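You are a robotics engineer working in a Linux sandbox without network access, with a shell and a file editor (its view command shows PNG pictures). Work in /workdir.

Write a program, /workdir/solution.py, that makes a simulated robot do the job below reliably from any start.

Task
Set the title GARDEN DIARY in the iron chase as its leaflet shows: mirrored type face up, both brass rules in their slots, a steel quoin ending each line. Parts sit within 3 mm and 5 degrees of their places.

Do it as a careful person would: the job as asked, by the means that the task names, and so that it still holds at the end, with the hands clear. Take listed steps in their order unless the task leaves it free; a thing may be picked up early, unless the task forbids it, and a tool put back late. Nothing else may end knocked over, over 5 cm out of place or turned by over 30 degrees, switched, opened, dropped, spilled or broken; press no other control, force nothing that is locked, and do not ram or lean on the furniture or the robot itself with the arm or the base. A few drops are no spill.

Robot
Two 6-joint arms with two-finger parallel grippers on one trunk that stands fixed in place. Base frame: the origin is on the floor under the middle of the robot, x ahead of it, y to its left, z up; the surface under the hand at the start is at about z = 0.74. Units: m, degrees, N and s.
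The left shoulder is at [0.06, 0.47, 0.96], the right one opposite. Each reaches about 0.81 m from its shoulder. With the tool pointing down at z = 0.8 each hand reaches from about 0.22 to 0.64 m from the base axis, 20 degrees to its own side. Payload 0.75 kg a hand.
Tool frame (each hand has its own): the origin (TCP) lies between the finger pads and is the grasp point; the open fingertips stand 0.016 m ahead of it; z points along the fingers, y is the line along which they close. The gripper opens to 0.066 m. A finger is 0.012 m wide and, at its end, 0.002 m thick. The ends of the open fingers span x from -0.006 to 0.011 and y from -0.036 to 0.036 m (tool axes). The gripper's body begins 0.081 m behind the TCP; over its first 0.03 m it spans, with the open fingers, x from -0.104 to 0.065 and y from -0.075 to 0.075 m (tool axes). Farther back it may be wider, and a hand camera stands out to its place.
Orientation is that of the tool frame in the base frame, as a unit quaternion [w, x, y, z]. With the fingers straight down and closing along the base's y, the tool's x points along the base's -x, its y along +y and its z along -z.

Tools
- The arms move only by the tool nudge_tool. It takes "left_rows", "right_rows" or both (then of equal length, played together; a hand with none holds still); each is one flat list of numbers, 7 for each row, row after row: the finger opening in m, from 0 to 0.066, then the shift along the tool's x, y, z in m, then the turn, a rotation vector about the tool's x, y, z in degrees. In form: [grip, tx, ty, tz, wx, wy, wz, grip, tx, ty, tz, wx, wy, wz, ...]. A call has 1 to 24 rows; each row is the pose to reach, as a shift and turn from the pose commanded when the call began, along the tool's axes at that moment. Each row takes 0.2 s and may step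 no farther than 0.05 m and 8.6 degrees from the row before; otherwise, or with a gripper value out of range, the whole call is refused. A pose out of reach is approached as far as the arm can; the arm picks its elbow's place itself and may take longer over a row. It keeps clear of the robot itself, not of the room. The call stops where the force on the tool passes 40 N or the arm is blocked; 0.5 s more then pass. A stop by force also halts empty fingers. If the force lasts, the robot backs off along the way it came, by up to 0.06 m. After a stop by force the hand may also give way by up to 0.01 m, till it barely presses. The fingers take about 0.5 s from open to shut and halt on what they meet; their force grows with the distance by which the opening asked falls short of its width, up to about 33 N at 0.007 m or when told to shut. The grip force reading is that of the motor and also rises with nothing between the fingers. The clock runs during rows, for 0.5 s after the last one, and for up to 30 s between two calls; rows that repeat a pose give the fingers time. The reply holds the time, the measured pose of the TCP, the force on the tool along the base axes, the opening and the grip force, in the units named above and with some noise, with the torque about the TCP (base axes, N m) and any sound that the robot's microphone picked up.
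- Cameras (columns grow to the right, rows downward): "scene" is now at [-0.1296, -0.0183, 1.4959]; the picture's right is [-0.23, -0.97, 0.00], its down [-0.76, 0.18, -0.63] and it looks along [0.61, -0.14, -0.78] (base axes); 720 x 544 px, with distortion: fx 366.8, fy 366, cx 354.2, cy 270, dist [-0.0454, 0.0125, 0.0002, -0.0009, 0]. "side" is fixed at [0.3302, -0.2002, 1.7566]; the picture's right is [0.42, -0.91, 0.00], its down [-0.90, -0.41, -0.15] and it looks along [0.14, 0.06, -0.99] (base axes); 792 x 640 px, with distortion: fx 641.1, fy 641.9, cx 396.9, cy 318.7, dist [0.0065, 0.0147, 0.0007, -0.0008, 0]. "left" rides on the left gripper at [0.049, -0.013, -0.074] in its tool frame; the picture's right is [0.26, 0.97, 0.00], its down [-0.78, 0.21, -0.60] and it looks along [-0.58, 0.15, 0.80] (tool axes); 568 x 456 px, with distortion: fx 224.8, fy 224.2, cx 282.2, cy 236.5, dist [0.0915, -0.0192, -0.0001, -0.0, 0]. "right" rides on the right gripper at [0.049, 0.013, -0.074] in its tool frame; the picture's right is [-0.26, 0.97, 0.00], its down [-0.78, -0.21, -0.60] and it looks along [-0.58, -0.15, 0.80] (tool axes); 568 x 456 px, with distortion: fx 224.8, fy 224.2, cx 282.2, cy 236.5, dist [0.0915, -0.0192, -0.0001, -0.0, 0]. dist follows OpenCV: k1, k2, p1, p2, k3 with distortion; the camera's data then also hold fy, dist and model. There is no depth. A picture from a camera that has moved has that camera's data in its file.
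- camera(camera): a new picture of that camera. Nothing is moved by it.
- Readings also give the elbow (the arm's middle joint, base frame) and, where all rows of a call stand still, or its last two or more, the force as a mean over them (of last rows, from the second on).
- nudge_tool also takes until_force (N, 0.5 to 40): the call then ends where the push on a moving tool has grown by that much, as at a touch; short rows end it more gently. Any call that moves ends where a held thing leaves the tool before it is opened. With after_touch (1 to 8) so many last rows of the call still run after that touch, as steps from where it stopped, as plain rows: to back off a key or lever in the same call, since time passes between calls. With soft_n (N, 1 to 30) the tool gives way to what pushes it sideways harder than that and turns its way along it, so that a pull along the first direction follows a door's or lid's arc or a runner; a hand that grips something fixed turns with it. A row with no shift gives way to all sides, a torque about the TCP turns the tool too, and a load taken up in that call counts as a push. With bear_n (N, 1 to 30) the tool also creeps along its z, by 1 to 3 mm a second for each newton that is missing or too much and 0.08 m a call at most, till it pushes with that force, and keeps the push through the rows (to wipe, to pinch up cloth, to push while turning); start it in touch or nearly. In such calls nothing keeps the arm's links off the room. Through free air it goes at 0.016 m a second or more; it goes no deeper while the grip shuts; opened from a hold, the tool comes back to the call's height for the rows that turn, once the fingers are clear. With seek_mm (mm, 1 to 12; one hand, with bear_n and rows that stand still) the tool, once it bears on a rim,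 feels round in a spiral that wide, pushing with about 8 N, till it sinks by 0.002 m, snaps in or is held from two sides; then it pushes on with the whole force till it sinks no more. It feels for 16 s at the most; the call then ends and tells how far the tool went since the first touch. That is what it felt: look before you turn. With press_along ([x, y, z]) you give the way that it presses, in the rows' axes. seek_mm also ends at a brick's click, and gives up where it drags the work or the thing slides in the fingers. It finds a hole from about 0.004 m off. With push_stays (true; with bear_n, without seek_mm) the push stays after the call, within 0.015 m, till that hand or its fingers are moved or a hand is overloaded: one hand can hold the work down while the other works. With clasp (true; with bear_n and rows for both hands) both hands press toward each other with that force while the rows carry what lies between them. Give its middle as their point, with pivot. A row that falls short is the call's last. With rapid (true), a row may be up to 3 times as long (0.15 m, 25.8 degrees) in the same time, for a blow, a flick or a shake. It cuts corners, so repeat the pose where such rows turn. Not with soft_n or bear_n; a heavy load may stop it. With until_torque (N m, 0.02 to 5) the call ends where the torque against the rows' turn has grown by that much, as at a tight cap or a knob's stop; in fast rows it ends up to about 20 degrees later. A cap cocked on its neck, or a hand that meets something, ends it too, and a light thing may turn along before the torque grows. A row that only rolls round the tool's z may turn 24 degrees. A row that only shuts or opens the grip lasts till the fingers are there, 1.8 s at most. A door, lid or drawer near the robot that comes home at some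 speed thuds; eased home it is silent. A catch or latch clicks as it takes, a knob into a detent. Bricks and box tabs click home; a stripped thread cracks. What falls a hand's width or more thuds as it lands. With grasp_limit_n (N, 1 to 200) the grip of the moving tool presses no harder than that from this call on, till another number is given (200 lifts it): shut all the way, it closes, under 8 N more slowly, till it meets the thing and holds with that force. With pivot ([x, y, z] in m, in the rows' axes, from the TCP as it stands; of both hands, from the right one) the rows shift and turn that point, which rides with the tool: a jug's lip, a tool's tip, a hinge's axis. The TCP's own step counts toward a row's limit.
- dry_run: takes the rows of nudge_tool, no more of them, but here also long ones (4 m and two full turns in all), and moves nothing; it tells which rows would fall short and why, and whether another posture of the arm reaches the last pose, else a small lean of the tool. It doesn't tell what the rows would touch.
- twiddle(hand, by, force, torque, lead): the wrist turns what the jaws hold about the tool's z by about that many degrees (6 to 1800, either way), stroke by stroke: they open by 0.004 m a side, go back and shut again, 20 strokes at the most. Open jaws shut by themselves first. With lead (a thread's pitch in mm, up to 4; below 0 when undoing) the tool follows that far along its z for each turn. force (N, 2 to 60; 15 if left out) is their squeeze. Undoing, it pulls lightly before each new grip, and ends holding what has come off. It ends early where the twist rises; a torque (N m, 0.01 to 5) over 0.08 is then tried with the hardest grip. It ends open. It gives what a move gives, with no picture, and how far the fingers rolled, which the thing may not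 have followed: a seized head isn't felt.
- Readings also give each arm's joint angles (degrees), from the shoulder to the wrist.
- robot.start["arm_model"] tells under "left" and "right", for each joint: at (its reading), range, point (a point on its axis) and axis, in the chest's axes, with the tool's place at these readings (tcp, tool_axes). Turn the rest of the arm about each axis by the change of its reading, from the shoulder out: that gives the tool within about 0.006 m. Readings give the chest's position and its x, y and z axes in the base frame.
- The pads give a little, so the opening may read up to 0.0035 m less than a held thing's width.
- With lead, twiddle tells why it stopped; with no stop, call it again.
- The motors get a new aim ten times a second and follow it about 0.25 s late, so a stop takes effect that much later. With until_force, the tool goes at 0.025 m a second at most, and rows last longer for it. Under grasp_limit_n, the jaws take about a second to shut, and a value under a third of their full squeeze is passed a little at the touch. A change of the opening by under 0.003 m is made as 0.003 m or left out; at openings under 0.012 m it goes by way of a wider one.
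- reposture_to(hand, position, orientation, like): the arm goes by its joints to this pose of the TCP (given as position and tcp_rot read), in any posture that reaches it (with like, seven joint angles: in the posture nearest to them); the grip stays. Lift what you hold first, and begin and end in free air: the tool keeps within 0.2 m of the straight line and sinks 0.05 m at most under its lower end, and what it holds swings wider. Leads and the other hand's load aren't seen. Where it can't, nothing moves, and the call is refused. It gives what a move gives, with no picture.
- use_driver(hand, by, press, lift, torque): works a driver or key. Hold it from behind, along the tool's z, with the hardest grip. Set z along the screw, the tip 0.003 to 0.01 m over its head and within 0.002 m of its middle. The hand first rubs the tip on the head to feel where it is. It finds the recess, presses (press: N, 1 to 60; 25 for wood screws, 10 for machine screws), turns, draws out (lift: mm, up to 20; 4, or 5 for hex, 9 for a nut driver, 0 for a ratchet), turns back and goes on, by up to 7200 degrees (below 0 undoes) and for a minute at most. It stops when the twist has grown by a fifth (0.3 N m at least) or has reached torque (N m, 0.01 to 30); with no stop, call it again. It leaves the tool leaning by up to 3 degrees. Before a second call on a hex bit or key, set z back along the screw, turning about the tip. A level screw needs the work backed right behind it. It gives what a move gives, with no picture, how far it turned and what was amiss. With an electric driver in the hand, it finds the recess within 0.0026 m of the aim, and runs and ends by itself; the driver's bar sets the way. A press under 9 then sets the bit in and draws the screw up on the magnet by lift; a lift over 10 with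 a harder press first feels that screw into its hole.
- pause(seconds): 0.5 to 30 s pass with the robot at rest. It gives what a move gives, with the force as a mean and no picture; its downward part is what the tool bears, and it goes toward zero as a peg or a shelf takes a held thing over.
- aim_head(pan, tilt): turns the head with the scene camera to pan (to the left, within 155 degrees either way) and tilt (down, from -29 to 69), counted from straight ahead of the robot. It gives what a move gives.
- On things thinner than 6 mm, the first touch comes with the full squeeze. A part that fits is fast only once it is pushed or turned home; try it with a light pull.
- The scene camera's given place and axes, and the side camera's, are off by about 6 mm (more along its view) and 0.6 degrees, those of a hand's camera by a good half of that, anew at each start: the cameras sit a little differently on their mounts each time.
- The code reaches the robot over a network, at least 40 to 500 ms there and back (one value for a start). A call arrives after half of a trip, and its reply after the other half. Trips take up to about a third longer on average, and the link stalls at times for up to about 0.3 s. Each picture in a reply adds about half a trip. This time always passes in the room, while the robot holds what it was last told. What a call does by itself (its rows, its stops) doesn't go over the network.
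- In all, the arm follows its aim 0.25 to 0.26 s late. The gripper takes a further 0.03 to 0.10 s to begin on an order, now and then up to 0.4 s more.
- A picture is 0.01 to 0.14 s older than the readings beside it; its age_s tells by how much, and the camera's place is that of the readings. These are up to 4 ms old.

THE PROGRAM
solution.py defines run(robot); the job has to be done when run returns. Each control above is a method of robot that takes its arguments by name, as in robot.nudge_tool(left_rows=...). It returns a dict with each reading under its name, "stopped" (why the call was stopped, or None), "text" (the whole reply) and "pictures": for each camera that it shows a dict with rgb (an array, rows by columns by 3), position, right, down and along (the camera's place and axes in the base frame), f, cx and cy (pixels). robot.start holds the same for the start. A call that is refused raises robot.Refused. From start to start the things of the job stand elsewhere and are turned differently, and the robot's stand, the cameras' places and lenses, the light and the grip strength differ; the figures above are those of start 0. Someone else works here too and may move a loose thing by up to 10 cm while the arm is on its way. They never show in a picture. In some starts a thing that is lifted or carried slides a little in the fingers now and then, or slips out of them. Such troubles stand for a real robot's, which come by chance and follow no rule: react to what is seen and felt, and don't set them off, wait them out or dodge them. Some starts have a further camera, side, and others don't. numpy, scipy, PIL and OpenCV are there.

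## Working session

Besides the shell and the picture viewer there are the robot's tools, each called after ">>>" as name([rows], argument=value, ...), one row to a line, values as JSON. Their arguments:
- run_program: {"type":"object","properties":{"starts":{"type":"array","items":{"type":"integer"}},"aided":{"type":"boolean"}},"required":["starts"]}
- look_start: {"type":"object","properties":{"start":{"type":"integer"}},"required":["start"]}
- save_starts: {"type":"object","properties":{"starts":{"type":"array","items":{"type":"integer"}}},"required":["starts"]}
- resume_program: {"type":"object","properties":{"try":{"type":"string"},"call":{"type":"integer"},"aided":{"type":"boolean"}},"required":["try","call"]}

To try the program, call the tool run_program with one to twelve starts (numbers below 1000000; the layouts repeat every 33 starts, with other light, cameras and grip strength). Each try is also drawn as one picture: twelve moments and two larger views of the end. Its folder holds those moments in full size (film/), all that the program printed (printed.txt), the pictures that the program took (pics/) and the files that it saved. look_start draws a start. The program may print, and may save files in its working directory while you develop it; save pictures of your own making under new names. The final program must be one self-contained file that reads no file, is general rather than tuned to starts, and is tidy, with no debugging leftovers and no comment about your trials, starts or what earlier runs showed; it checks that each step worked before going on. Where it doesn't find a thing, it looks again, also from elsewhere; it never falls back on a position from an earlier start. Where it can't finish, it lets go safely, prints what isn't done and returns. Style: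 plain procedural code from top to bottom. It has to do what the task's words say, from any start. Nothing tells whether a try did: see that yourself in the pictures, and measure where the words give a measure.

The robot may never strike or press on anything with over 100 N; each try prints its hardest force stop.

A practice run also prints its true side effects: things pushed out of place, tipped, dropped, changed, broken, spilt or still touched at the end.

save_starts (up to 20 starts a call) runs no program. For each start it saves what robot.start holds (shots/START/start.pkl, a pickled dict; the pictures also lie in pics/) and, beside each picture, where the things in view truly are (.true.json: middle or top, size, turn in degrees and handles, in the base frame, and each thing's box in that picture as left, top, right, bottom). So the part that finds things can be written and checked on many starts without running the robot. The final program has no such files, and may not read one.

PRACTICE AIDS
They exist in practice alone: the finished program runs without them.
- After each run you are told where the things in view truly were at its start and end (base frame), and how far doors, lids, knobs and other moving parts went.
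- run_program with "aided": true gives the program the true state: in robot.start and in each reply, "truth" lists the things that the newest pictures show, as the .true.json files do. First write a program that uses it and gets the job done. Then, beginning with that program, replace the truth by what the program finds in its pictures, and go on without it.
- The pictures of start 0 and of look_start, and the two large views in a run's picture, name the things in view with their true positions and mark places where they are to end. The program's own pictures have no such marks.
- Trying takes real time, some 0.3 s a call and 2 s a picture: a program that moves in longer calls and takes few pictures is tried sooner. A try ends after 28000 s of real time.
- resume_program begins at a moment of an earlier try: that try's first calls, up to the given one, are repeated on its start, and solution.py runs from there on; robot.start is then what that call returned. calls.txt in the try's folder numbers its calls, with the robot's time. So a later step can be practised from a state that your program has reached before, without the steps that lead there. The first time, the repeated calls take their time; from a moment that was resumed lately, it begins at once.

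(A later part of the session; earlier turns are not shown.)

>>> run_program(starts=[400,401,402,403,404,405,406,407,408,409,410,411])

```text
start 400: the program ran to its end; ended at 1067 s after 473 calls; force stops 0; side effects: none; picture: runs/045_start400/film.png
truly, at the start (base frame, m): iron chase middle [0.503, -0.157, 0.748], turned -1.0 degrees; letter g type middle [0.463, 0.116, 0.756], turned -99.0 degrees; letter a type middle [0.469, -0.33, 0.756], turned -106.0 degrees; letter r type middle [0.526, 0.056, 0.756], turned -101.0 degrees; letter d type middle [0.526, -0.394, 0.756], turned -94.0 degrees; letter e type middle [0.4, 0.175, 0.756], turned -91.0 degrees; letter n type middle [0.392, -0.371, 0.756], turned -101.0 degrees; leaf ornament middle [0.383, -0.424, 0.756], turned -107.0 degrees; letter d type middle [0.391, 0.068, 0.756], turned -95.0 degrees; letter i type middle [0.536, -0.341, 0.756], turned -96.0 degrees; letter a type middle [0.467, 0.17, 0.756], turned -93.0 degrees; letter r type middle [0.45, -0.436, 0.756], turned -102.0 degrees; letter y type middle [0.395, 0.121, 0.756], turned -95.0 degrees; leaf ornament middle [0.459, -0.383, 0.756], turned -102.0 degrees; brass rule middle [0.463, -0.489, 0.756], turned -10.0 degrees; steel quoin middle [0.459, 0.062, 0.755], turned -99.0 degrees
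truly, at the end (base frame, m): iron chase middle [0.433, -0.183, 0.748], turned -4.0 degrees; letter g type middle [0.504, -0.161, 0.758], turned -4.0 degrees; letter a type middle [0.478, -0.159, 0.758], turned -4.0 degrees; letter r type middle [0.422, -0.21, 0.758], turned -4.0 degrees; letter d type middle [0.433, -0.156, 0.758], turned -4.0 degrees; letter e type middle [0.413, -0.154, 0.758], turned -4.0 degrees; letter n type middle [0.388, -0.152, 0.758], turned -5.0 degrees; leaf ornament middle [0.504, -0.216, 0.758], turned -4.0 degrees; letter d type middle [0.484, -0.214, 0.758], turned -4.0 degrees; letter i type middle [0.466, -0.213, 0.758], turned -4.0 degrees; letter a type middle [0.446, -0.212, 0.758], turned -4.0 degrees; letter r type middle [0.455, -0.157, 0.758], turned -4.0 degrees; letter y type middle [0.399, -0.208, 0.758], turned -4.0 degrees; leaf ornament middle [0.38, -0.206, 0.758], turned -4.0 degrees; brass rule middle [0.437, -0.121, 0.758], turned -5.0 degrees; steel quoin middle [0.36, -0.205, 0.757], turned -4.0 degrees
All parts are set.
calls 473 pics 103 real 1046 cpu 106

start 401: the program ran to its end; ended at 1036 s after 467 calls; force stops 0; side effects: none; picture: runs/045_start401/film.png
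truly, at the start (base frame, m): iron chase middle [0.521, -0.163, 0.748], turned -91.0 degrees; letter g type middle [0.447, 0.08, 0.756], turned -76.0 degrees; letter a type middle [0.393, -0.344, 0.756], turned -88.0 degrees; letter r type middle [0.529, 0.051, 0.756], turned -78.0 degrees; letter d type middle [0.467, -0.389, 0.756], turned -77.0 degrees; letter e type middle [0.365, 0.109, 0.756], turned -67.0 degrees; letter n type middle [0.333, -0.406, 0.756], turned -84.0 degrees; leaf ornament middle [0.339, -0.46, 0.756], turned -89.0 degrees; letter d type middle [0.4, 0.007, 0.756], turned -71.0 degrees; letter i type middle [0.461, -0.336, 0.756], turned -78.0 degrees; letter a type middle [0.429, 0.131, 0.756], turned -69.0 degrees; letter r type middle [0.407, -0.451, 0.756], turned -84.0 degrees; letter y type middle [0.383, 0.058, 0.756], turned -71.0 degrees; leaf ornament middle [0.4, -0.398, 0.756], turned -84.0 degrees; brass rule middle [0.435, -0.498, 0.756], turned 7.0 degrees; steel quoin middle [0.465, 0.029, 0.755], turned -75.0 degrees
truly, at the end (base frame, m): iron chase middle [0.423, -0.179, 0.748], turned -95.0 degrees; letter g type middle [0.445, -0.252, 0.758], turned -95.0 degrees; letter a type middle [0.447, -0.226, 0.758], turned -95.0 degrees; letter r type middle [0.397, -0.169, 0.758], turned -95.0 degrees; letter d type middle [0.451, -0.181, 0.758], turned -95.0 degrees; letter e type middle [0.453, -0.16, 0.758], turned -95.0 degrees; letter n type middle [0.455, -0.135, 0.758], turned -95.0 degrees; leaf ornament middle [0.39, -0.25, 0.758], turned -95.0 degrees; letter d type middle [0.391, -0.23, 0.758], turned -95.0 degrees; letter i type middle [0.393, -0.212, 0.758], turned -95.0 degrees; letter a type middle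 [0.395, -0.192, 0.758], turned -95.0 degrees; letter r type middle [0.449, -0.202, 0.758], turned -95.0 degrees; letter y type middle [0.399, -0.148, 0.758], turned -95.0 degrees; leaf ornament middle [0.401, -0.126, 0.758], turned -95.0 degrees; brass rule middle [0.486, -0.185, 0.758], turned 85.0 degrees; steel quoin middle [0.403, -0.106, 0.757], turned -95.0 degrees
All parts are set.
calls 467 pics 101 real 1034 cpu 102

start 402: the program ran to its end; ended at 1146 s after 532 calls; force stops 0; side effects: none; picture: runs/045_start402/film.png
truly, at the start (base frame, m): iron chase middle [0.533, -0.087, 0.748], turned -91.0 degrees; letter g type middle [0.45, 0.123, 0.756], turned -91.0 degrees; letter a type middle [0.53, -0.303, 0.756], turned -99.0 degrees; letter r type middle [0.521, 0.074, 0.756], turned -93.0 degrees; letter d type middle [0.595, -0.361, 0.756], turned -88.0 degrees; letter e type middle [0.378, 0.173, 0.756], turned -83.0 degrees; letter n type middle [0.459, -0.353, 0.756], turned -94.0 degrees; leaf ornament middle [0.456, -0.407, 0.756], turned -100.0 degrees; letter d type middle [0.385, 0.065, 0.756], turned -87.0 degrees; letter i type middle [0.598, -0.307, 0.756], turned -89.0 degrees; letter a type middle [0.446, 0.177, 0.756], turned -85.0 degrees; letter r type middle [0.524, -0.411, 0.756], turned -95.0 degrees; letter y type middle [0.382, 0.119, 0.756], turned -86.0 degrees; leaf ornament middle [0.527, -0.357, 0.756], turned -95.0 degrees; brass rule middle [0.543, -0.462, 0.756], turned -3.0 degrees; steel quoin middle [0.453, 0.069, 0.755], turned -91.0 degrees
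truly, at the end (base frame, m): iron chase middle [0.41, -0.141, 0.748], turned -96.0 degrees; letter g type middle [0.43, -0.213, 0.758], turned -96.0 degrees; letter a type middle [0.433, -0.187, 0.758], turned -96.0 degrees; letter r type middle [0.383, -0.13, 0.758], turned -96.0 degrees; letter d type middle [0.437, -0.142, 0.758], turned -96.0 degrees; letter e type middle [0.439, -0.122, 0.758], turned -96.0 degrees; letter n type middle [0.441, -0.097, 0.758], turned -96.0 degrees; leaf ornament middle [0.375, -0.211, 0.758], turned -96.0 degrees; letter d type middle [0.377, -0.192, 0.758], turned -96.0 degrees; letter i type middle [0.379, -0.174, 0.758], turned -96.0 degrees; letter a type middle [0.381, -0.153, 0.758], turned -96.0 degrees; letter r type middle [0.435, -0.164, 0.758], turned -96.0 degrees; letter y type middle [0.386, -0.109, 0.758], turned -96.0 degrees; leaf ornament middle [0.388, -0.087, 0.758], turned -96.0 degrees; brass rule middle [0.472, -0.147, 0.758], turned -96.0 degrees; steel quoin middle [0.39, -0.067, 0.757], turned -96.0 degrees
STOPPED 388 stopped in row 4 (left hand): the held thing left the tool; the commanded pose is now the measured one
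All parts are set.
calls 532 pics 114 real 1149 cpu 143

start 403: the program ran to its end; ended at 1320 s after 525 calls; force stops 0; side effects: none; picture: runs/045_start403/film.png
truly, at the start (base frame, m): iron chase middle [0.489, -0.098, 0.748], turned -96.0 degrees; letter g type middle [0.522, 0.148, 0.756], turned -104.0 degrees; letter a type middle [0.456, -0.285, 0.756], turned -112.0 degrees; letter r type middle [0.58, 0.083, 0.756], turned -106.0 degrees; letter d type middle [0.505, -0.356, 0.756], turned -101.0 degrees; letter e type middle [0.464, 0.212, 0.756], turned -96.0 degrees; letter n type middle [0.375, -0.318, 0.756], turned -108.0 degrees; leaf ornament middle [0.36, -0.369, 0.756], turned -113.0 degrees; letter d type middle [0.446, 0.106, 0.756], turned -100.0 degrees; letter i type middle [0.521, -0.304, 0.756], turned -102.0 degrees; letter a type middle [0.531, 0.201, 0.756], turned -98.0 degrees; letter r type middle [0.425, -0.389, 0.756], turned -108.0 degrees; letter y type middle [0.455, 0.159, 0.756], turned -100.0 degrees; leaf ornament middle [0.44, -0.337, 0.756], turned -108.0 degrees; brass rule middle [0.432, -0.443, 0.756], turned -16.0 degrees; steel quoin middle [0.513, 0.094, 0.755], turned -104.0 degrees
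truly, at the end (base frame, m): iron chase middle [0.353, -0.109, 0.748], turned -100.0 degrees; letter g type middle [0.368, -0.182, 0.758], turned -100.0 degrees; letter a type middle [0.372, -0.157, 0.758], turned -100.0 degrees; letter r type middle [0.327, -0.096, 0.758], turned -100.0 degrees; letter d type middle [0.38, -0.112, 0.758], turned -100.0 degrees; letter e type middle [0.383, -0.092, 0.758], turned -100.0 degrees; letter n type middle [0.388, -0.067, 0.758], turned -100.0 degrees; leaf ornament middle [0.313, -0.177, 0.758], turned -100.0 degrees; letter d type middle [0.317, -0.157, 0.758], turned -100.0 degrees; letter i type middle [0.32, -0.139, 0.758], turned -100.0 degrees; letter a type middle [0.323, -0.119, 0.758], turned -100.0 degrees; letter r type middle [0.376, -0.133, 0.758], turned -100.0 degrees; letter y type middle [0.331, -0.072, 0.758], turned -100.0 degrees; leaf ornament middle [0.335, -0.053, 0.758], turned -100.0 degrees; brass rule middle [0.414, -0.119, 0.758], turned -100.0 degrees; steel quoin middle [0.338, -0.034, 0.757], turned 80.0 degrees
STOPPED 438 stopped in row 5 (right hand): the held thing left the tool; the commanded pose is now the measured one
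All parts are set.
calls 525 pics 114 real 1208 cpu 146

start 404: the program ran to its end; ended at 1277 s after 478 calls; force stops 0; side effects: none; picture: runs/045_start404/film.png
truly, at the start (base frame, m): iron chase middle [0.399, -0.153, 0.748], turned -179.0 degrees; letter g type middle [0.445, 0.104, 0.756], turned -96.0 degrees; letter a type middle [0.393, -0.381, 0.756], turned -71.0 degrees; letter r type middle [0.512, 0.049, 0.756], turned -98.0 degrees; letter d type middle [0.477, -0.402, 0.756], turned -60.0 degrees; letter e type middle [0.379, 0.16, 0.756], turned -88.0 degrees; letter n type middle [0.353, -0.458, 0.756], turned -66.0 degrees; leaf ornament middle [0.376, -0.507, 0.756], turned -72.0 degrees; letter d type middle [0.376, 0.052, 0.756], turned -92.0 degrees; letter i type middle [0.455, -0.352, 0.756], turned -61.0 degrees; letter a type middle [0.447, 0.158, 0.756], turned -90.0 degrees; letter r type middle [0.438, -0.479, 0.756], turned -67.0 degrees; letter y type middle [0.377, 0.106, 0.756], turned -91.0 degrees; leaf ornament middle [0.415, -0.43, 0.756], turned -67.0 degrees; brass rule middle [0.479, -0.515, 0.756], turned 25.0 degrees; steel quoin middle [0.444, 0.05, 0.755], turned -96.0 degrees
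truly, at the end (base frame, m): iron chase middle [0.399, -0.153, 0.748], turned -179.0 degrees; letter g type middle [0.329, -0.181, 0.758], turned -179.0 degrees; letter a type middle [0.355, -0.181, 0.758], turned -179.0 degrees; letter r type middle [0.407, -0.125, 0.758], turned -179.0 degrees; letter d type middle [0.401, -0.18, 0.758], turned -179.0 degrees; letter e type middle [0.421, -0.18, 0.758], turned -179.0 degrees; letter n type middle [0.446, -0.18, 0.758], turned -179.0 degrees; leaf ornament middle [0.325, -0.126, 0.758], turned -179.0 degrees; letter d type middle [0.345, -0.126, 0.758], turned -179.0 degrees; letter i type middle [0.363, -0.126, 0.758], turned -179.0 degrees; letter a type middle [0.383, -0.126, 0.758], turned -179.0 degrees; letter r type middle [0.379, -0.181, 0.758], turned -179.0 degrees; letter y type middle [0.428, -0.125, 0.758], turned -179.0 degrees; leaf ornament middle [0.45, -0.125, 0.758], turned -179.0 degrees; brass rule middle [0.4, -0.215, 0.758], turned 1.0 degrees; steel quoin middle [0.47, -0.125, 0.757], turned 0.0 degrees
All parts are set.
calls 478 pics 102 real 1137 cpu 97

start 405: the program ran to its end; ended at 1147 s after 489 calls; force stops 0; side effects: none; picture: runs/045_start405/film.png
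truly, at the start (base frame, m): iron chase middle [0.482, -0.147, 0.748], turned -95.0 degrees; letter g type middle [0.477, 0.11, 0.756], turned -97.0 degrees; letter a type middle [0.456, -0.345, 0.756], turned -112.0 degrees; letter r type middle [0.543, 0.054, 0.756], turned -99.0 degrees; letter d type middle [0.506, -0.416, 0.756], turned -101.0 degrees; letter e type middle [0.411, 0.167, 0.756], turned -88.0 degrees; letter n type middle [0.376, -0.377, 0.756], turned -108.0 degrees; leaf ornament middle [0.36, -0.429, 0.756], turned -113.0 degrees; letter d type middle [0.407, 0.059, 0.756], turned -92.0 degrees; letter i type middle [0.522, -0.364, 0.756], turned -102.0 degrees; letter a type middle [0.479, 0.164, 0.756], turned -90.0 degrees; letter r type middle [0.426, -0.448, 0.756], turned -108.0 degrees; letter y type middle [0.409, 0.113, 0.756], turned -92.0 degrees; leaf ornament middle [0.441, -0.397, 0.756], turned -108.0 degrees; brass rule middle [0.433, -0.503, 0.756], turned -16.0 degrees; steel quoin middle [0.475, 0.056, 0.755], turned -96.0 degrees
truly, at the end (base frame, m): iron chase middle [0.437, -0.17, 0.748], turned -99.0 degrees; letter g type middle [0.453, -0.243, 0.758], turned -99.0 degrees; letter a type middle [0.458, -0.218, 0.758], turned -99.0 degrees; letter r type middle [0.411, -0.158, 0.758], turned -99.0 degrees; letter d type middle [0.464, -0.173, 0.758], turned -99.0 degrees; letter e type middle [0.467, -0.152, 0.758], turned -99.0 degrees; letter n type middle [0.471, -0.128, 0.758], turned -99.0 degrees; leaf ornament middle [0.399, -0.239, 0.758], turned -99.0 degrees; letter d type middle [0.402, -0.219, 0.758], turned -99.0 degrees; letter i type middle [0.405, -0.201, 0.758], turned -99.0 degrees; letter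 a type middle [0.407, -0.181, 0.758], turned -99.0 degrees; letter r type middle [0.461, -0.194, 0.758], turned -99.0 degrees; letter y type middle [0.415, -0.135, 0.758], turned -99.0 degrees; leaf ornament middle [0.418, -0.115, 0.758], turned -99.0 degrees; brass rule middle [0.498, -0.18, 0.758], turned -99.0 degrees; steel quoin middle [0.421, -0.096, 0.757], turned -99.0 degrees
All parts are set.
calls 489 pics 107 real 1102 cpu 102

start 406: the program ran to its end; ended at 1269 s after 508 calls; force stops 0; side effects: none; picture: runs/045_start406/film.png
truly, at the start (base frame, m): iron chase middle [0.529, -0.101, 0.748], turned -82.0 degrees; letter g type middle [0.574, 0.155, 0.756], turned -96.0 degrees; letter a type middle [0.467, -0.285, 0.756], turned -109.0 degrees; letter r type middle [0.64, 0.1, 0.756], turned -98.0 degrees; letter d type middle [0.521, -0.353, 0.756], turned -97.0 degrees; letter e type middle [0.507, 0.211, 0.756], turned -88.0 degrees; letter n type middle [0.388, -0.322, 0.756], turned -104.0 degrees; leaf ornament middle [0.376, -0.375, 0.756], turned -110.0 degrees; letter d type middle [0.505, 0.103, 0.756], turned -92.0 degrees; letter i type middle [0.533, -0.3, 0.756], turned -99.0 degrees; letter a type middle [0.575, 0.209, 0.756], turned -90.0 degrees; letter r type middle [0.442, -0.39, 0.756], turned -105.0 degrees; letter y type middle [0.506, 0.157, 0.756], turned -91.0 degrees; leaf ornament middle [0.454, -0.338, 0.756], turned -105.0 degrees; brass rule middle [0.452, -0.444, 0.756], turned -13.0 degrees; steel quoin middle [0.572, 0.101, 0.755], turned -96.0 degrees
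truly, at the end (base frame, m): iron chase middle [0.353, -0.108, 0.748], turned -86.0 degrees; letter g type middle [0.385, -0.176, 0.758], turned -86.0 degrees; letter a type middle [0.383, -0.15, 0.758], turned -86.0 degrees; letter r type middle [0.325, -0.102, 0.758], turned -86.0 degrees; letter d type middle [0.381, -0.105, 0.758], turned -86.0 degrees; letter e type middle [0.379, -0.085, 0.758], turned -86.0 degrees; letter n type middle [0.378, -0.06, 0.758], turned -86.0 degrees; leaf ornament middle [0.331, -0.183, 0.758], turned -86.0 degrees; letter d type middle [0.33, -0.163, 0.758], turned -86.0 degrees; letter i type middle [0.328, -0.146, 0.758], turned -86.0 degrees; letter a type middle [0.327, -0.125, 0.758], turned -86.0 degrees; letter r type middle [0.382, -0.127, 0.758], turned -86.0 degrees; letter y type middle [0.324, -0.078, 0.758], turned -86.0 degrees; leaf ornament middle [0.323, -0.059, 0.758], turned -86.0 degrees; brass rule middle [0.416, -0.104, 0.758], turned -86.0 degrees; steel quoin middle [0.322, -0.039, 0.757], turned -86.0 degrees
All parts are set.
calls 508 pics 104 real 1135 cpu 99

start 407: the program ran to its end; ended at 1381 s after 597 calls; force stops 0; side effects: none; picture: runs/045_start407/film.png
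truly, at the start (base frame, m): iron chase middle [0.386, -0.103, 0.748], turned -169.0 degrees; letter g type middle [0.509, 0.141, 0.756], turned -97.0 degrees; letter a type middle [0.457, -0.291, 0.756], turned -85.0 degrees; letter r type middle [0.575, 0.085, 0.756], turned -99.0 degrees; letter d type middle [0.534, -0.332, 0.756], turned -74.0 degrees; letter e type middle [0.443, 0.198, 0.756], turned -88.0 degrees; letter n type middle [0.4, -0.357, 0.756], turned -81.0 degrees; leaf ornament middle [0.41, -0.41, 0.756], turned -86.0 degrees; letter d type middle [0.439, 0.09, 0.756], turned -92.0 degrees; letter i type middle [0.524, -0.279, 0.756], turned -75.0 degrees; letter a type middle [0.511, 0.195, 0.756], turned -90.0 degrees; letter r type middle [0.477, -0.398, 0.756], turned -81.0 degrees; letter y type middle [0.441, 0.144, 0.756], turned -92.0 degrees; leaf ornament middle [0.467, -0.344, 0.756], turned -81.0 degrees; brass rule middle [0.507, -0.443, 0.756], turned 10.0 degrees; steel quoin middle [0.507, 0.088, 0.755], turned -96.0 degrees
truly, at the end (base frame, m): iron chase middle [0.386, -0.103, 0.748], turned -169.0 degrees; letter g type middle [0.323, -0.142, 0.758], turned -169.0 degrees; letter a type middle [0.348, -0.137, 0.758], turned -169.0 degrees; letter r type middle [0.39, -0.075, 0.758], turned -170.0 degrees; letter d type middle [0.393, -0.129, 0.758], turned -169.0 degrees; letter e type middle [0.413, -0.125, 0.758], turned -169.0 degrees; letter n type middle [0.437, -0.121, 0.758], turned -169.0 degrees; leaf ornament middle [0.309, -0.089, 0.758], turned -169.0 degrees; letter d type middle [0.329, -0.086, 0.758], turned -169.0 degrees; letter i type middle [0.346, -0.082, 0.758], turned -169.0 degrees; letter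 a type middle [0.366, -0.078, 0.758], turned -169.0 degrees; letter r type middle [0.371, -0.133, 0.758], turned -169.0 degrees; letter y type middle [0.413, -0.07, 0.758], turned -169.0 degrees; leaf ornament middle [0.432, -0.066, 0.758], turned -169.0 degrees; brass rule middle [0.398, -0.164, 0.758], turned 11.0 degrees; steel quoin middle [0.451, -0.063, 0.757], turned -169.0 degrees
STOPPED 368 stopped in row 10 (right hand): the held thing left the tool; the commanded pose is now the measured one
STOPPED 486 stopped in row 5 (left hand): the held thing left the tool; the commanded pose is now the measured one
STOPPED 507 stopped in row 4 (right hand): the held thing left the tool; the commanded pose is now the measured one
All parts are set.
calls 597 pics 116 real 1206 cpu 106

start 408: the program ran to its end; ended at 1068 s after 507 calls; force stops 0; side effects: none; picture: runs/045_start408/film.png
truly, at the start (base frame, m): iron chase middle [0.579, -0.147, 0.748], turned 160.0 degrees; letter g type middle [0.516, 0.113, 0.756], turned -109.0 degrees; letter a type middle [0.534, -0.342, 0.756], turned -101.0 degrees; letter r type middle [0.569, 0.045, 0.756], turned -111.0 degrees; letter d type middle [0.597, -0.401, 0.756], turned -89.0 degrees; letter e type middle [0.463, 0.182, 0.756], turned -100.0 degrees; letter n type middle [0.462, -0.39, 0.756], turned -96.0 degrees; leaf ornament middle [0.457, -0.444, 0.756], turned -101.0 degrees; letter d type middle [0.437, 0.077, 0.756], turned -104.0 degrees; letter i type middle [0.602, -0.347, 0.756], turned -90.0 degrees; letter a type middle [0.529, 0.166, 0.756], turned -102.0 degrees; letter r type middle [0.525, -0.449, 0.756], turned -96.0 degrees; letter y type middle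 [0.45, 0.13, 0.756], turned -104.0 degrees; leaf ornament middle [0.53, -0.395, 0.756], turned -96.0 degrees; brass rule middle [0.543, -0.501, 0.756], turned -5.0 degrees; steel quoin middle [0.503, 0.061, 0.755], turned -108.0 degrees
truly, at the end (base frame, m): iron chase middle [0.433, -0.177, 0.748], turned 163.0 degrees; letter g type middle [0.358, -0.183, 0.758], turned 163.0 degrees; letter a type middle [0.383, -0.19, 0.758], turned 163.0 degrees; letter r type middle [0.449, -0.153, 0.758], turned 163.0 degrees; letter d type middle [0.426, -0.203, 0.758], turned 163.0 degrees; letter e type middle [0.446, -0.209, 0.758], turned 163.0 degrees; letter n type middle [0.47, -0.216, 0.758], turned 163.0 degrees; leaf ornament middle [0.37, -0.13, 0.758], turned 163.0 degrees; letter d type middle [0.39, -0.135, 0.758], turned 163.0 degrees; letter i type middle [0.407, -0.141, 0.758], turned 163.0 degrees; letter a type middle [0.426, -0.146, 0.758], turned 163.0 degrees; letter r type middle [0.406, -0.197, 0.758], turned 163.0 degrees; letter y type middle [0.472, -0.16, 0.758], turned 163.0 degrees; leaf ornament middle [0.49, -0.166, 0.758], turned 163.0 degrees; brass rule middle [0.415, -0.237, 0.758], turned 163.0 degrees; steel quoin middle [0.509, -0.171, 0.757], turned 163.0 degrees
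All parts are set.
calls 507 pics 108 real 1074 cpu 106

start 409: the program ran to its end; ended at 1030 s after 505 calls; force stops 0; side effects: none; picture: runs/045_start409/film.png
truly, at the start (base frame, m): iron chase middle [0.588, -0.143, 0.748], turned 92.0 degrees; letter g type middle [0.458, 0.07, 0.756], turned -95.0 degrees; letter a type middle [0.405, -0.352, 0.756], turned -77.0 degrees; letter r type middle [0.526, 0.015, 0.756], turned -97.0 degrees; letter d type middle [0.487, -0.381, 0.756], turned -65.0 degrees; letter e type middle [0.391, 0.125, 0.756], turned -87.0 degrees; letter n type middle [0.359, -0.425, 0.756], turned -72.0 degrees; leaf ornament middle [0.376, -0.476, 0.756], turned -78.0 degrees; letter d type middle [0.39, 0.017, 0.756], turned -91.0 degrees; letter i type middle [0.47, -0.33, 0.756], turned -67.0 degrees; letter a type middle [0.459, 0.124, 0.756], turned -89.0 degrees; letter r type middle [0.441, -0.454, 0.756], turned -73.0 degrees; letter y type middle [0.39, 0.071, 0.756], turned -91.0 degrees; leaf ornament middle [0.423, -0.403, 0.756], turned -73.0 degrees; brass rule middle [0.478, -0.494, 0.756], turned 19.0 degrees; steel quoin middle [0.458, 0.016, 0.755], turned -95.0 degrees
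truly, at the end (base frame, m): iron chase middle [0.43, -0.176, 0.748], turned 89.0 degrees; letter g type middle [0.404, -0.106, 0.758], turned 89.0 degrees; letter a type middle [0.403, -0.132, 0.758], turned 89.0 degrees; letter r type middle [0.457, -0.185, 0.758], turned 89.0 degrees; letter d type middle [0.402, -0.177, 0.758], turned 89.0 degrees; letter e type middle [0.402, -0.198, 0.758], turned 89.0 degrees; letter n type middle [0.401, -0.223, 0.758], turned 89.0 degrees; leaf ornament middle [0.459, -0.103, 0.758], turned 89.0 degrees; letter d type middle [0.458, -0.123, 0.758], turned 89.0 degrees; letter i type middle [0.458, -0.141, 0.758], turned 89.0 degrees; letter a type middle [0.457, -0.162, 0.758], turned 89.0 degrees; letter r type middle [0.403, -0.156, 0.758], turned 89.0 degrees; letter y type middle [0.456, -0.209, 0.758], turned 89.0 degrees; leaf ornament middle [0.456, -0.228, 0.758], turned 88.0 degrees; brass rule middle [0.367, -0.175, 0.758], turned -91.0 degrees; steel quoin middle [0.456, -0.248, 0.757], turned 88.0 degrees
All parts are set.
calls 505 pics 114 real 1033 cpu 103

start 410: the program ran to its end; ended at 1141 s after 508 calls; force stops 0; side effects: none; picture: runs/045_start410/film.png
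truly, at the start (base frame, m): iron chase middle [0.533, -0.137, 0.748], turned -177.0 degrees; letter g type middle [0.515, 0.102, 0.756], turned -99.0 degrees; letter a type middle [0.521, -0.358, 0.756], turned -113.0 degrees; letter r type middle [0.579, 0.042, 0.756], turned -102.0 degrees; letter d type middle [0.569, -0.43, 0.756], turned -102.0 degrees; letter e type middle [0.452, 0.161, 0.756], turned -91.0 degrees; letter n type middle [0.44, -0.39, 0.756], turned -109.0 degrees; leaf ornament middle [0.423, -0.441, 0.756], turned -114.0 degrees; letter d type middle [0.443, 0.054, 0.756], turned -95.0 degrees; letter i type middle [0.586, -0.379, 0.756], turned -103.0 degrees; letter a type middle [0.52, 0.156, 0.756], turned -93.0 degrees; letter r type middle [0.488, -0.461, 0.756], turned -109.0 degrees; letter y type middle [0.448, 0.107, 0.756], turned -95.0 degrees; leaf ornament middle [0.504, -0.41, 0.756], turned -109.0 degrees; brass rule middle [0.494, -0.516, 0.756], turned -17.0 degrees; steel quoin middle [0.511, 0.048, 0.755], turned -99.0 degrees
truly, at the end (base frame, m): iron chase middle [0.443, -0.184, 0.748], turned -179.0 degrees; letter g type middle [0.373, -0.212, 0.758], turned -179.0 degrees; letter a type middle [0.399, -0.212, 0.758], turned -179.0 degrees; letter r type middle [0.451, -0.156, 0.758], turned -179.0 degrees; letter d type middle [0.445, -0.211, 0.758], turned -179.0 degrees; letter e type middle [0.465, -0.21, 0.758], turned -179.0 degrees; letter n type middle [0.49, -0.21, 0.758], turned -179.0 degrees; leaf ornament middle [0.369, -0.158, 0.758], turned -179.0 degrees; letter d type middle [0.389, -0.157, 0.758], turned -179.0 degrees; letter i type middle [0.407, -0.157, 0.758], turned -179.0 degrees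; letter a type middle [0.427, -0.157, 0.758], turned -179.0 degrees; letter r type middle [0.423, -0.211, 0.758], turned -179.0 degrees; letter y type middle [0.474, -0.156, 0.758], turned -179.0 degrees; leaf ornament middle [0.494, -0.156, 0.758], turned -179.0 degrees; brass rule middle [0.444, -0.246, 0.758], turned -179.0 degrees; steel quoin middle [0.513, -0.155, 0.757], turned -179.0 degrees
All parts are set.
calls 508 pics 105 real 1101 cpu 101

start 411: the program ran to its end; ended at 1050 s after 484 calls; force stops 0; side effects: none; picture: runs/045_start411/film.png
truly, at the start (base frame, m): iron chase middle [0.514, -0.145, 0.748], turned -92.0 degrees; letter g type middle [0.527, 0.102, 0.756], turned -89.0 degrees; letter a type middle [0.473, -0.331, 0.756], turned -100.0 degrees; letter r type middle [0.601, 0.055, 0.756], turned -91.0 degrees; letter d type middle [0.537, -0.39, 0.756], turned -89.0 degrees; letter e type middle [0.454, 0.148, 0.756], turned -80.0 degrees; letter n type middle [0.401, -0.38, 0.756], turned -95.0 degrees; leaf ornament middle [0.397, -0.434, 0.756], turned -101.0 degrees; letter d type middle [0.466, 0.041, 0.756], turned -84.0 degrees; letter i type middle [0.541, -0.336, 0.756], turned -90.0 degrees; letter a type middle [0.522, 0.155, 0.756], turned -82.0 degrees; letter r type middle [0.465, -0.439, 0.756], turned -96.0 degrees; letter y type middle [0.46, 0.094, 0.756], turned -84.0 degrees; leaf ornament middle [0.469, -0.385, 0.756], turned -96.0 degrees; brass rule middle [0.483, -0.49, 0.756], turned -4.0 degrees; steel quoin middle [0.533, 0.048, 0.755], turned -88.0 degrees
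truly, at the end (base frame, m): iron chase middle [0.428, -0.181, 0.748], turned -96.0 degrees; letter g type middle [0.447, -0.253, 0.758], turned -96.0 degrees; letter a type middle [0.45, -0.227, 0.758], turned -96.0 degrees; letter r type middle [0.402, -0.169, 0.758], turned -96.0 degrees; letter d type middle [0.455, -0.182, 0.758], turned -96.0 degrees; letter e type middle [0.457, -0.162, 0.758], turned -96.0 degrees; letter n type middle [0.46, -0.137, 0.758], turned -96.0 degrees; leaf ornament middle [0.393, -0.251, 0.758], turned -96.0 degrees; letter d type middle [0.395, -0.231, 0.758], turned -96.0 degrees; letter i type middle [0.397, -0.213, 0.758], turned -96.0 degrees; letter a type middle [0.399, -0.193, 0.758], turned -96.0 degrees; letter r type middle [0.453, -0.204, 0.758], turned -96.0 degrees; letter y type middle [0.404, -0.146, 0.758], turned -96.0 degrees; leaf ornament middle [0.406, -0.127, 0.758], turned -96.0 degrees; brass rule middle [0.49, -0.187, 0.758], turned -96.0 degrees; steel quoin middle [0.408, -0.107, 0.757], turned -96.0 degrees
All parts are set.
calls 484 pics 107 real 1057 cpu 107
```

```bash
cd /workdir && export OPENBLAS_NUM_THREADS=1 && cp -r src tmp/src_045 && python dev/sum.py 045 | cut -c1-220 | head -120; cat dev/endv.py
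```

```text
045_start400 38 fc(504,-154); 51 fc(434,-180); 450 mend12; 459 mend11; 466 mend5
045_start401 38 fc(526,-164); 51 fc(428,-181); 455 mend12; 462 mend5
045_start402 53 fc(536,-87); 68 fc(412,-141); 235 nopick I; 388 STOP(the held thing left th); 391 search rule 1v; 417 fc(412,-141); 519 mend12; 527 mend5
045_start403 53 fc(493,-96); 68 fc(357,-107); 431 nopick quoin; 438 STOP(the held thing left th); 440 search quoin 1v; 503 mend12; 510 mend11; 518 mend5
045_start404 36 fc(401,-154); 360 fc(401,-154); 393 nopick quoin; 395 nopick upended quoin; 465 mend12; 472 mend5
045_start405 38 fc(482,-154); 50 fc(436,-176); 83 seat0 None; 133 nopick E; 425 seat0 None; 467 mend12; 474 mend11; 482 mend5
045_start406 38 fc(530,-106); 54 fc(356,-110); 354 ins13 x2 True; 482 mend12; 492 mend11; 501 mend5
045_start407 38 fc(390,-104); 43 nopick G; 270 unsettled; 368 STOP(the held thing left th); 370 search rule 1v; 391 hand_over left; 442 fc(390,-103); 486 STOP(the held thing left th); 489 search quoin 1v; 507 STOP(the he
045_start408 38 fc(580,-146); 44 fc(494,-111); 57 fc(435,-177); 385 fc(436,-177); 484 mend12; 492 mend11; 499 mend5
045_start409 38 fc(592,-148); 44 fc(534,-154); 58 fc(434,-179); 189 fc(434,-179); 331 fc(434,-179); 402 fc(433,-179); 434 fc(434,-179); 484 mend12; 491 mend11; 498 mend5
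045_start410 38 fc(531,-134); 52 fc(442,-182); 385 fc(442,-182); 486 mend12; 493 mend11; 500 mend5
045_start411 38 fc(520,-143); 51 fc(434,-178); 67 nopick G; 105 fc(434,-178); 461 mend12; 470 mend11; 477 mend5
# endv.py RUN... : rectified chase from the last slant views (rules 13, 14) of each run
import sys;sys.path.insert(0,'/workdir/dev');from load import *;load(globals(),'99');from logs import *
ims=[]
for r in sorted(x for a in sys.argv[1:] for x in glob.glob('/workdir/runs/%s*'%a)):
    r=os.path.basename(r);L=getlog(r)['log'];last={};v=None
    for e in L:
        if e['k']=='view': v=e
        if e['k']=='out' and e['name']=='measure_seat': last[e['a'][1]]=(v,e['chase'])
    for i in (13,14):
        if i not in last: ims.append(np.zeros((300,375,3),np.uint8));continue
        e,C=last[i];im=cv2.imdecode(e['png'],1)[:,:,::-1]
        P=project(e['v'],apply(inverse(e['v']['T'])@C,outline(OUTER)+[0,0,0.02]));x0,y0=np.clip(P.min(0)-8,0,None).astype(int);x1,y1=(P.max(0)+8).astype(int)
        c=im[y0:y1,x0:x1];f=min(375/c.shape[1],300/c.shape[0]);c=cv2.resize(c,None,fx=f,fy=f,interpolation=cv2.INTER_CUBIC)[:300,:375]
        o=np.zeros((300,375,3),np.uint8);o[:c.shape[0],:c.shape[1]]=c;cv2.putText(o,'%s r%d'%(r[9:],i),(5,20),0,.6,(0,255,0),2);ims.append(o)
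while len(ims)%4: ims.append(ims[0]*0)
cv2.imwrite('/workdir/tmp/a.png',np.vstack([np.hstack(ims[k:k+4]) for k in range(0,len(ims),4)]))
```

```bash
cd /workdir && export OPENBLAS_NUM_THREADS=1 && python dev/endv.py 045_start400 045_start401 045_start402 045_start403 045_start404 045_start405 && cp tmp/a.png tmp/a1.png && python dev/endv.py 045_start406 045_start407 045_start408 045_start409 045_start410 045_start411 && cp tmp/a.png tmp/a2.png; ls runs/045_start400 runs/045_start400/film
```

```text
runs/045_start400:
calls.txt
film
film.png
log.pkl
pics
printed.txt
solution.py

runs/045_start400/film:
00_0s.png
01_20s.png
02_62s.png
03_164s.png
04_211s.png
05_262s.png
06_326s.png
07_410s.png
08_508s.png
09_703s.png
10_868s.png
11_1067s.png
```

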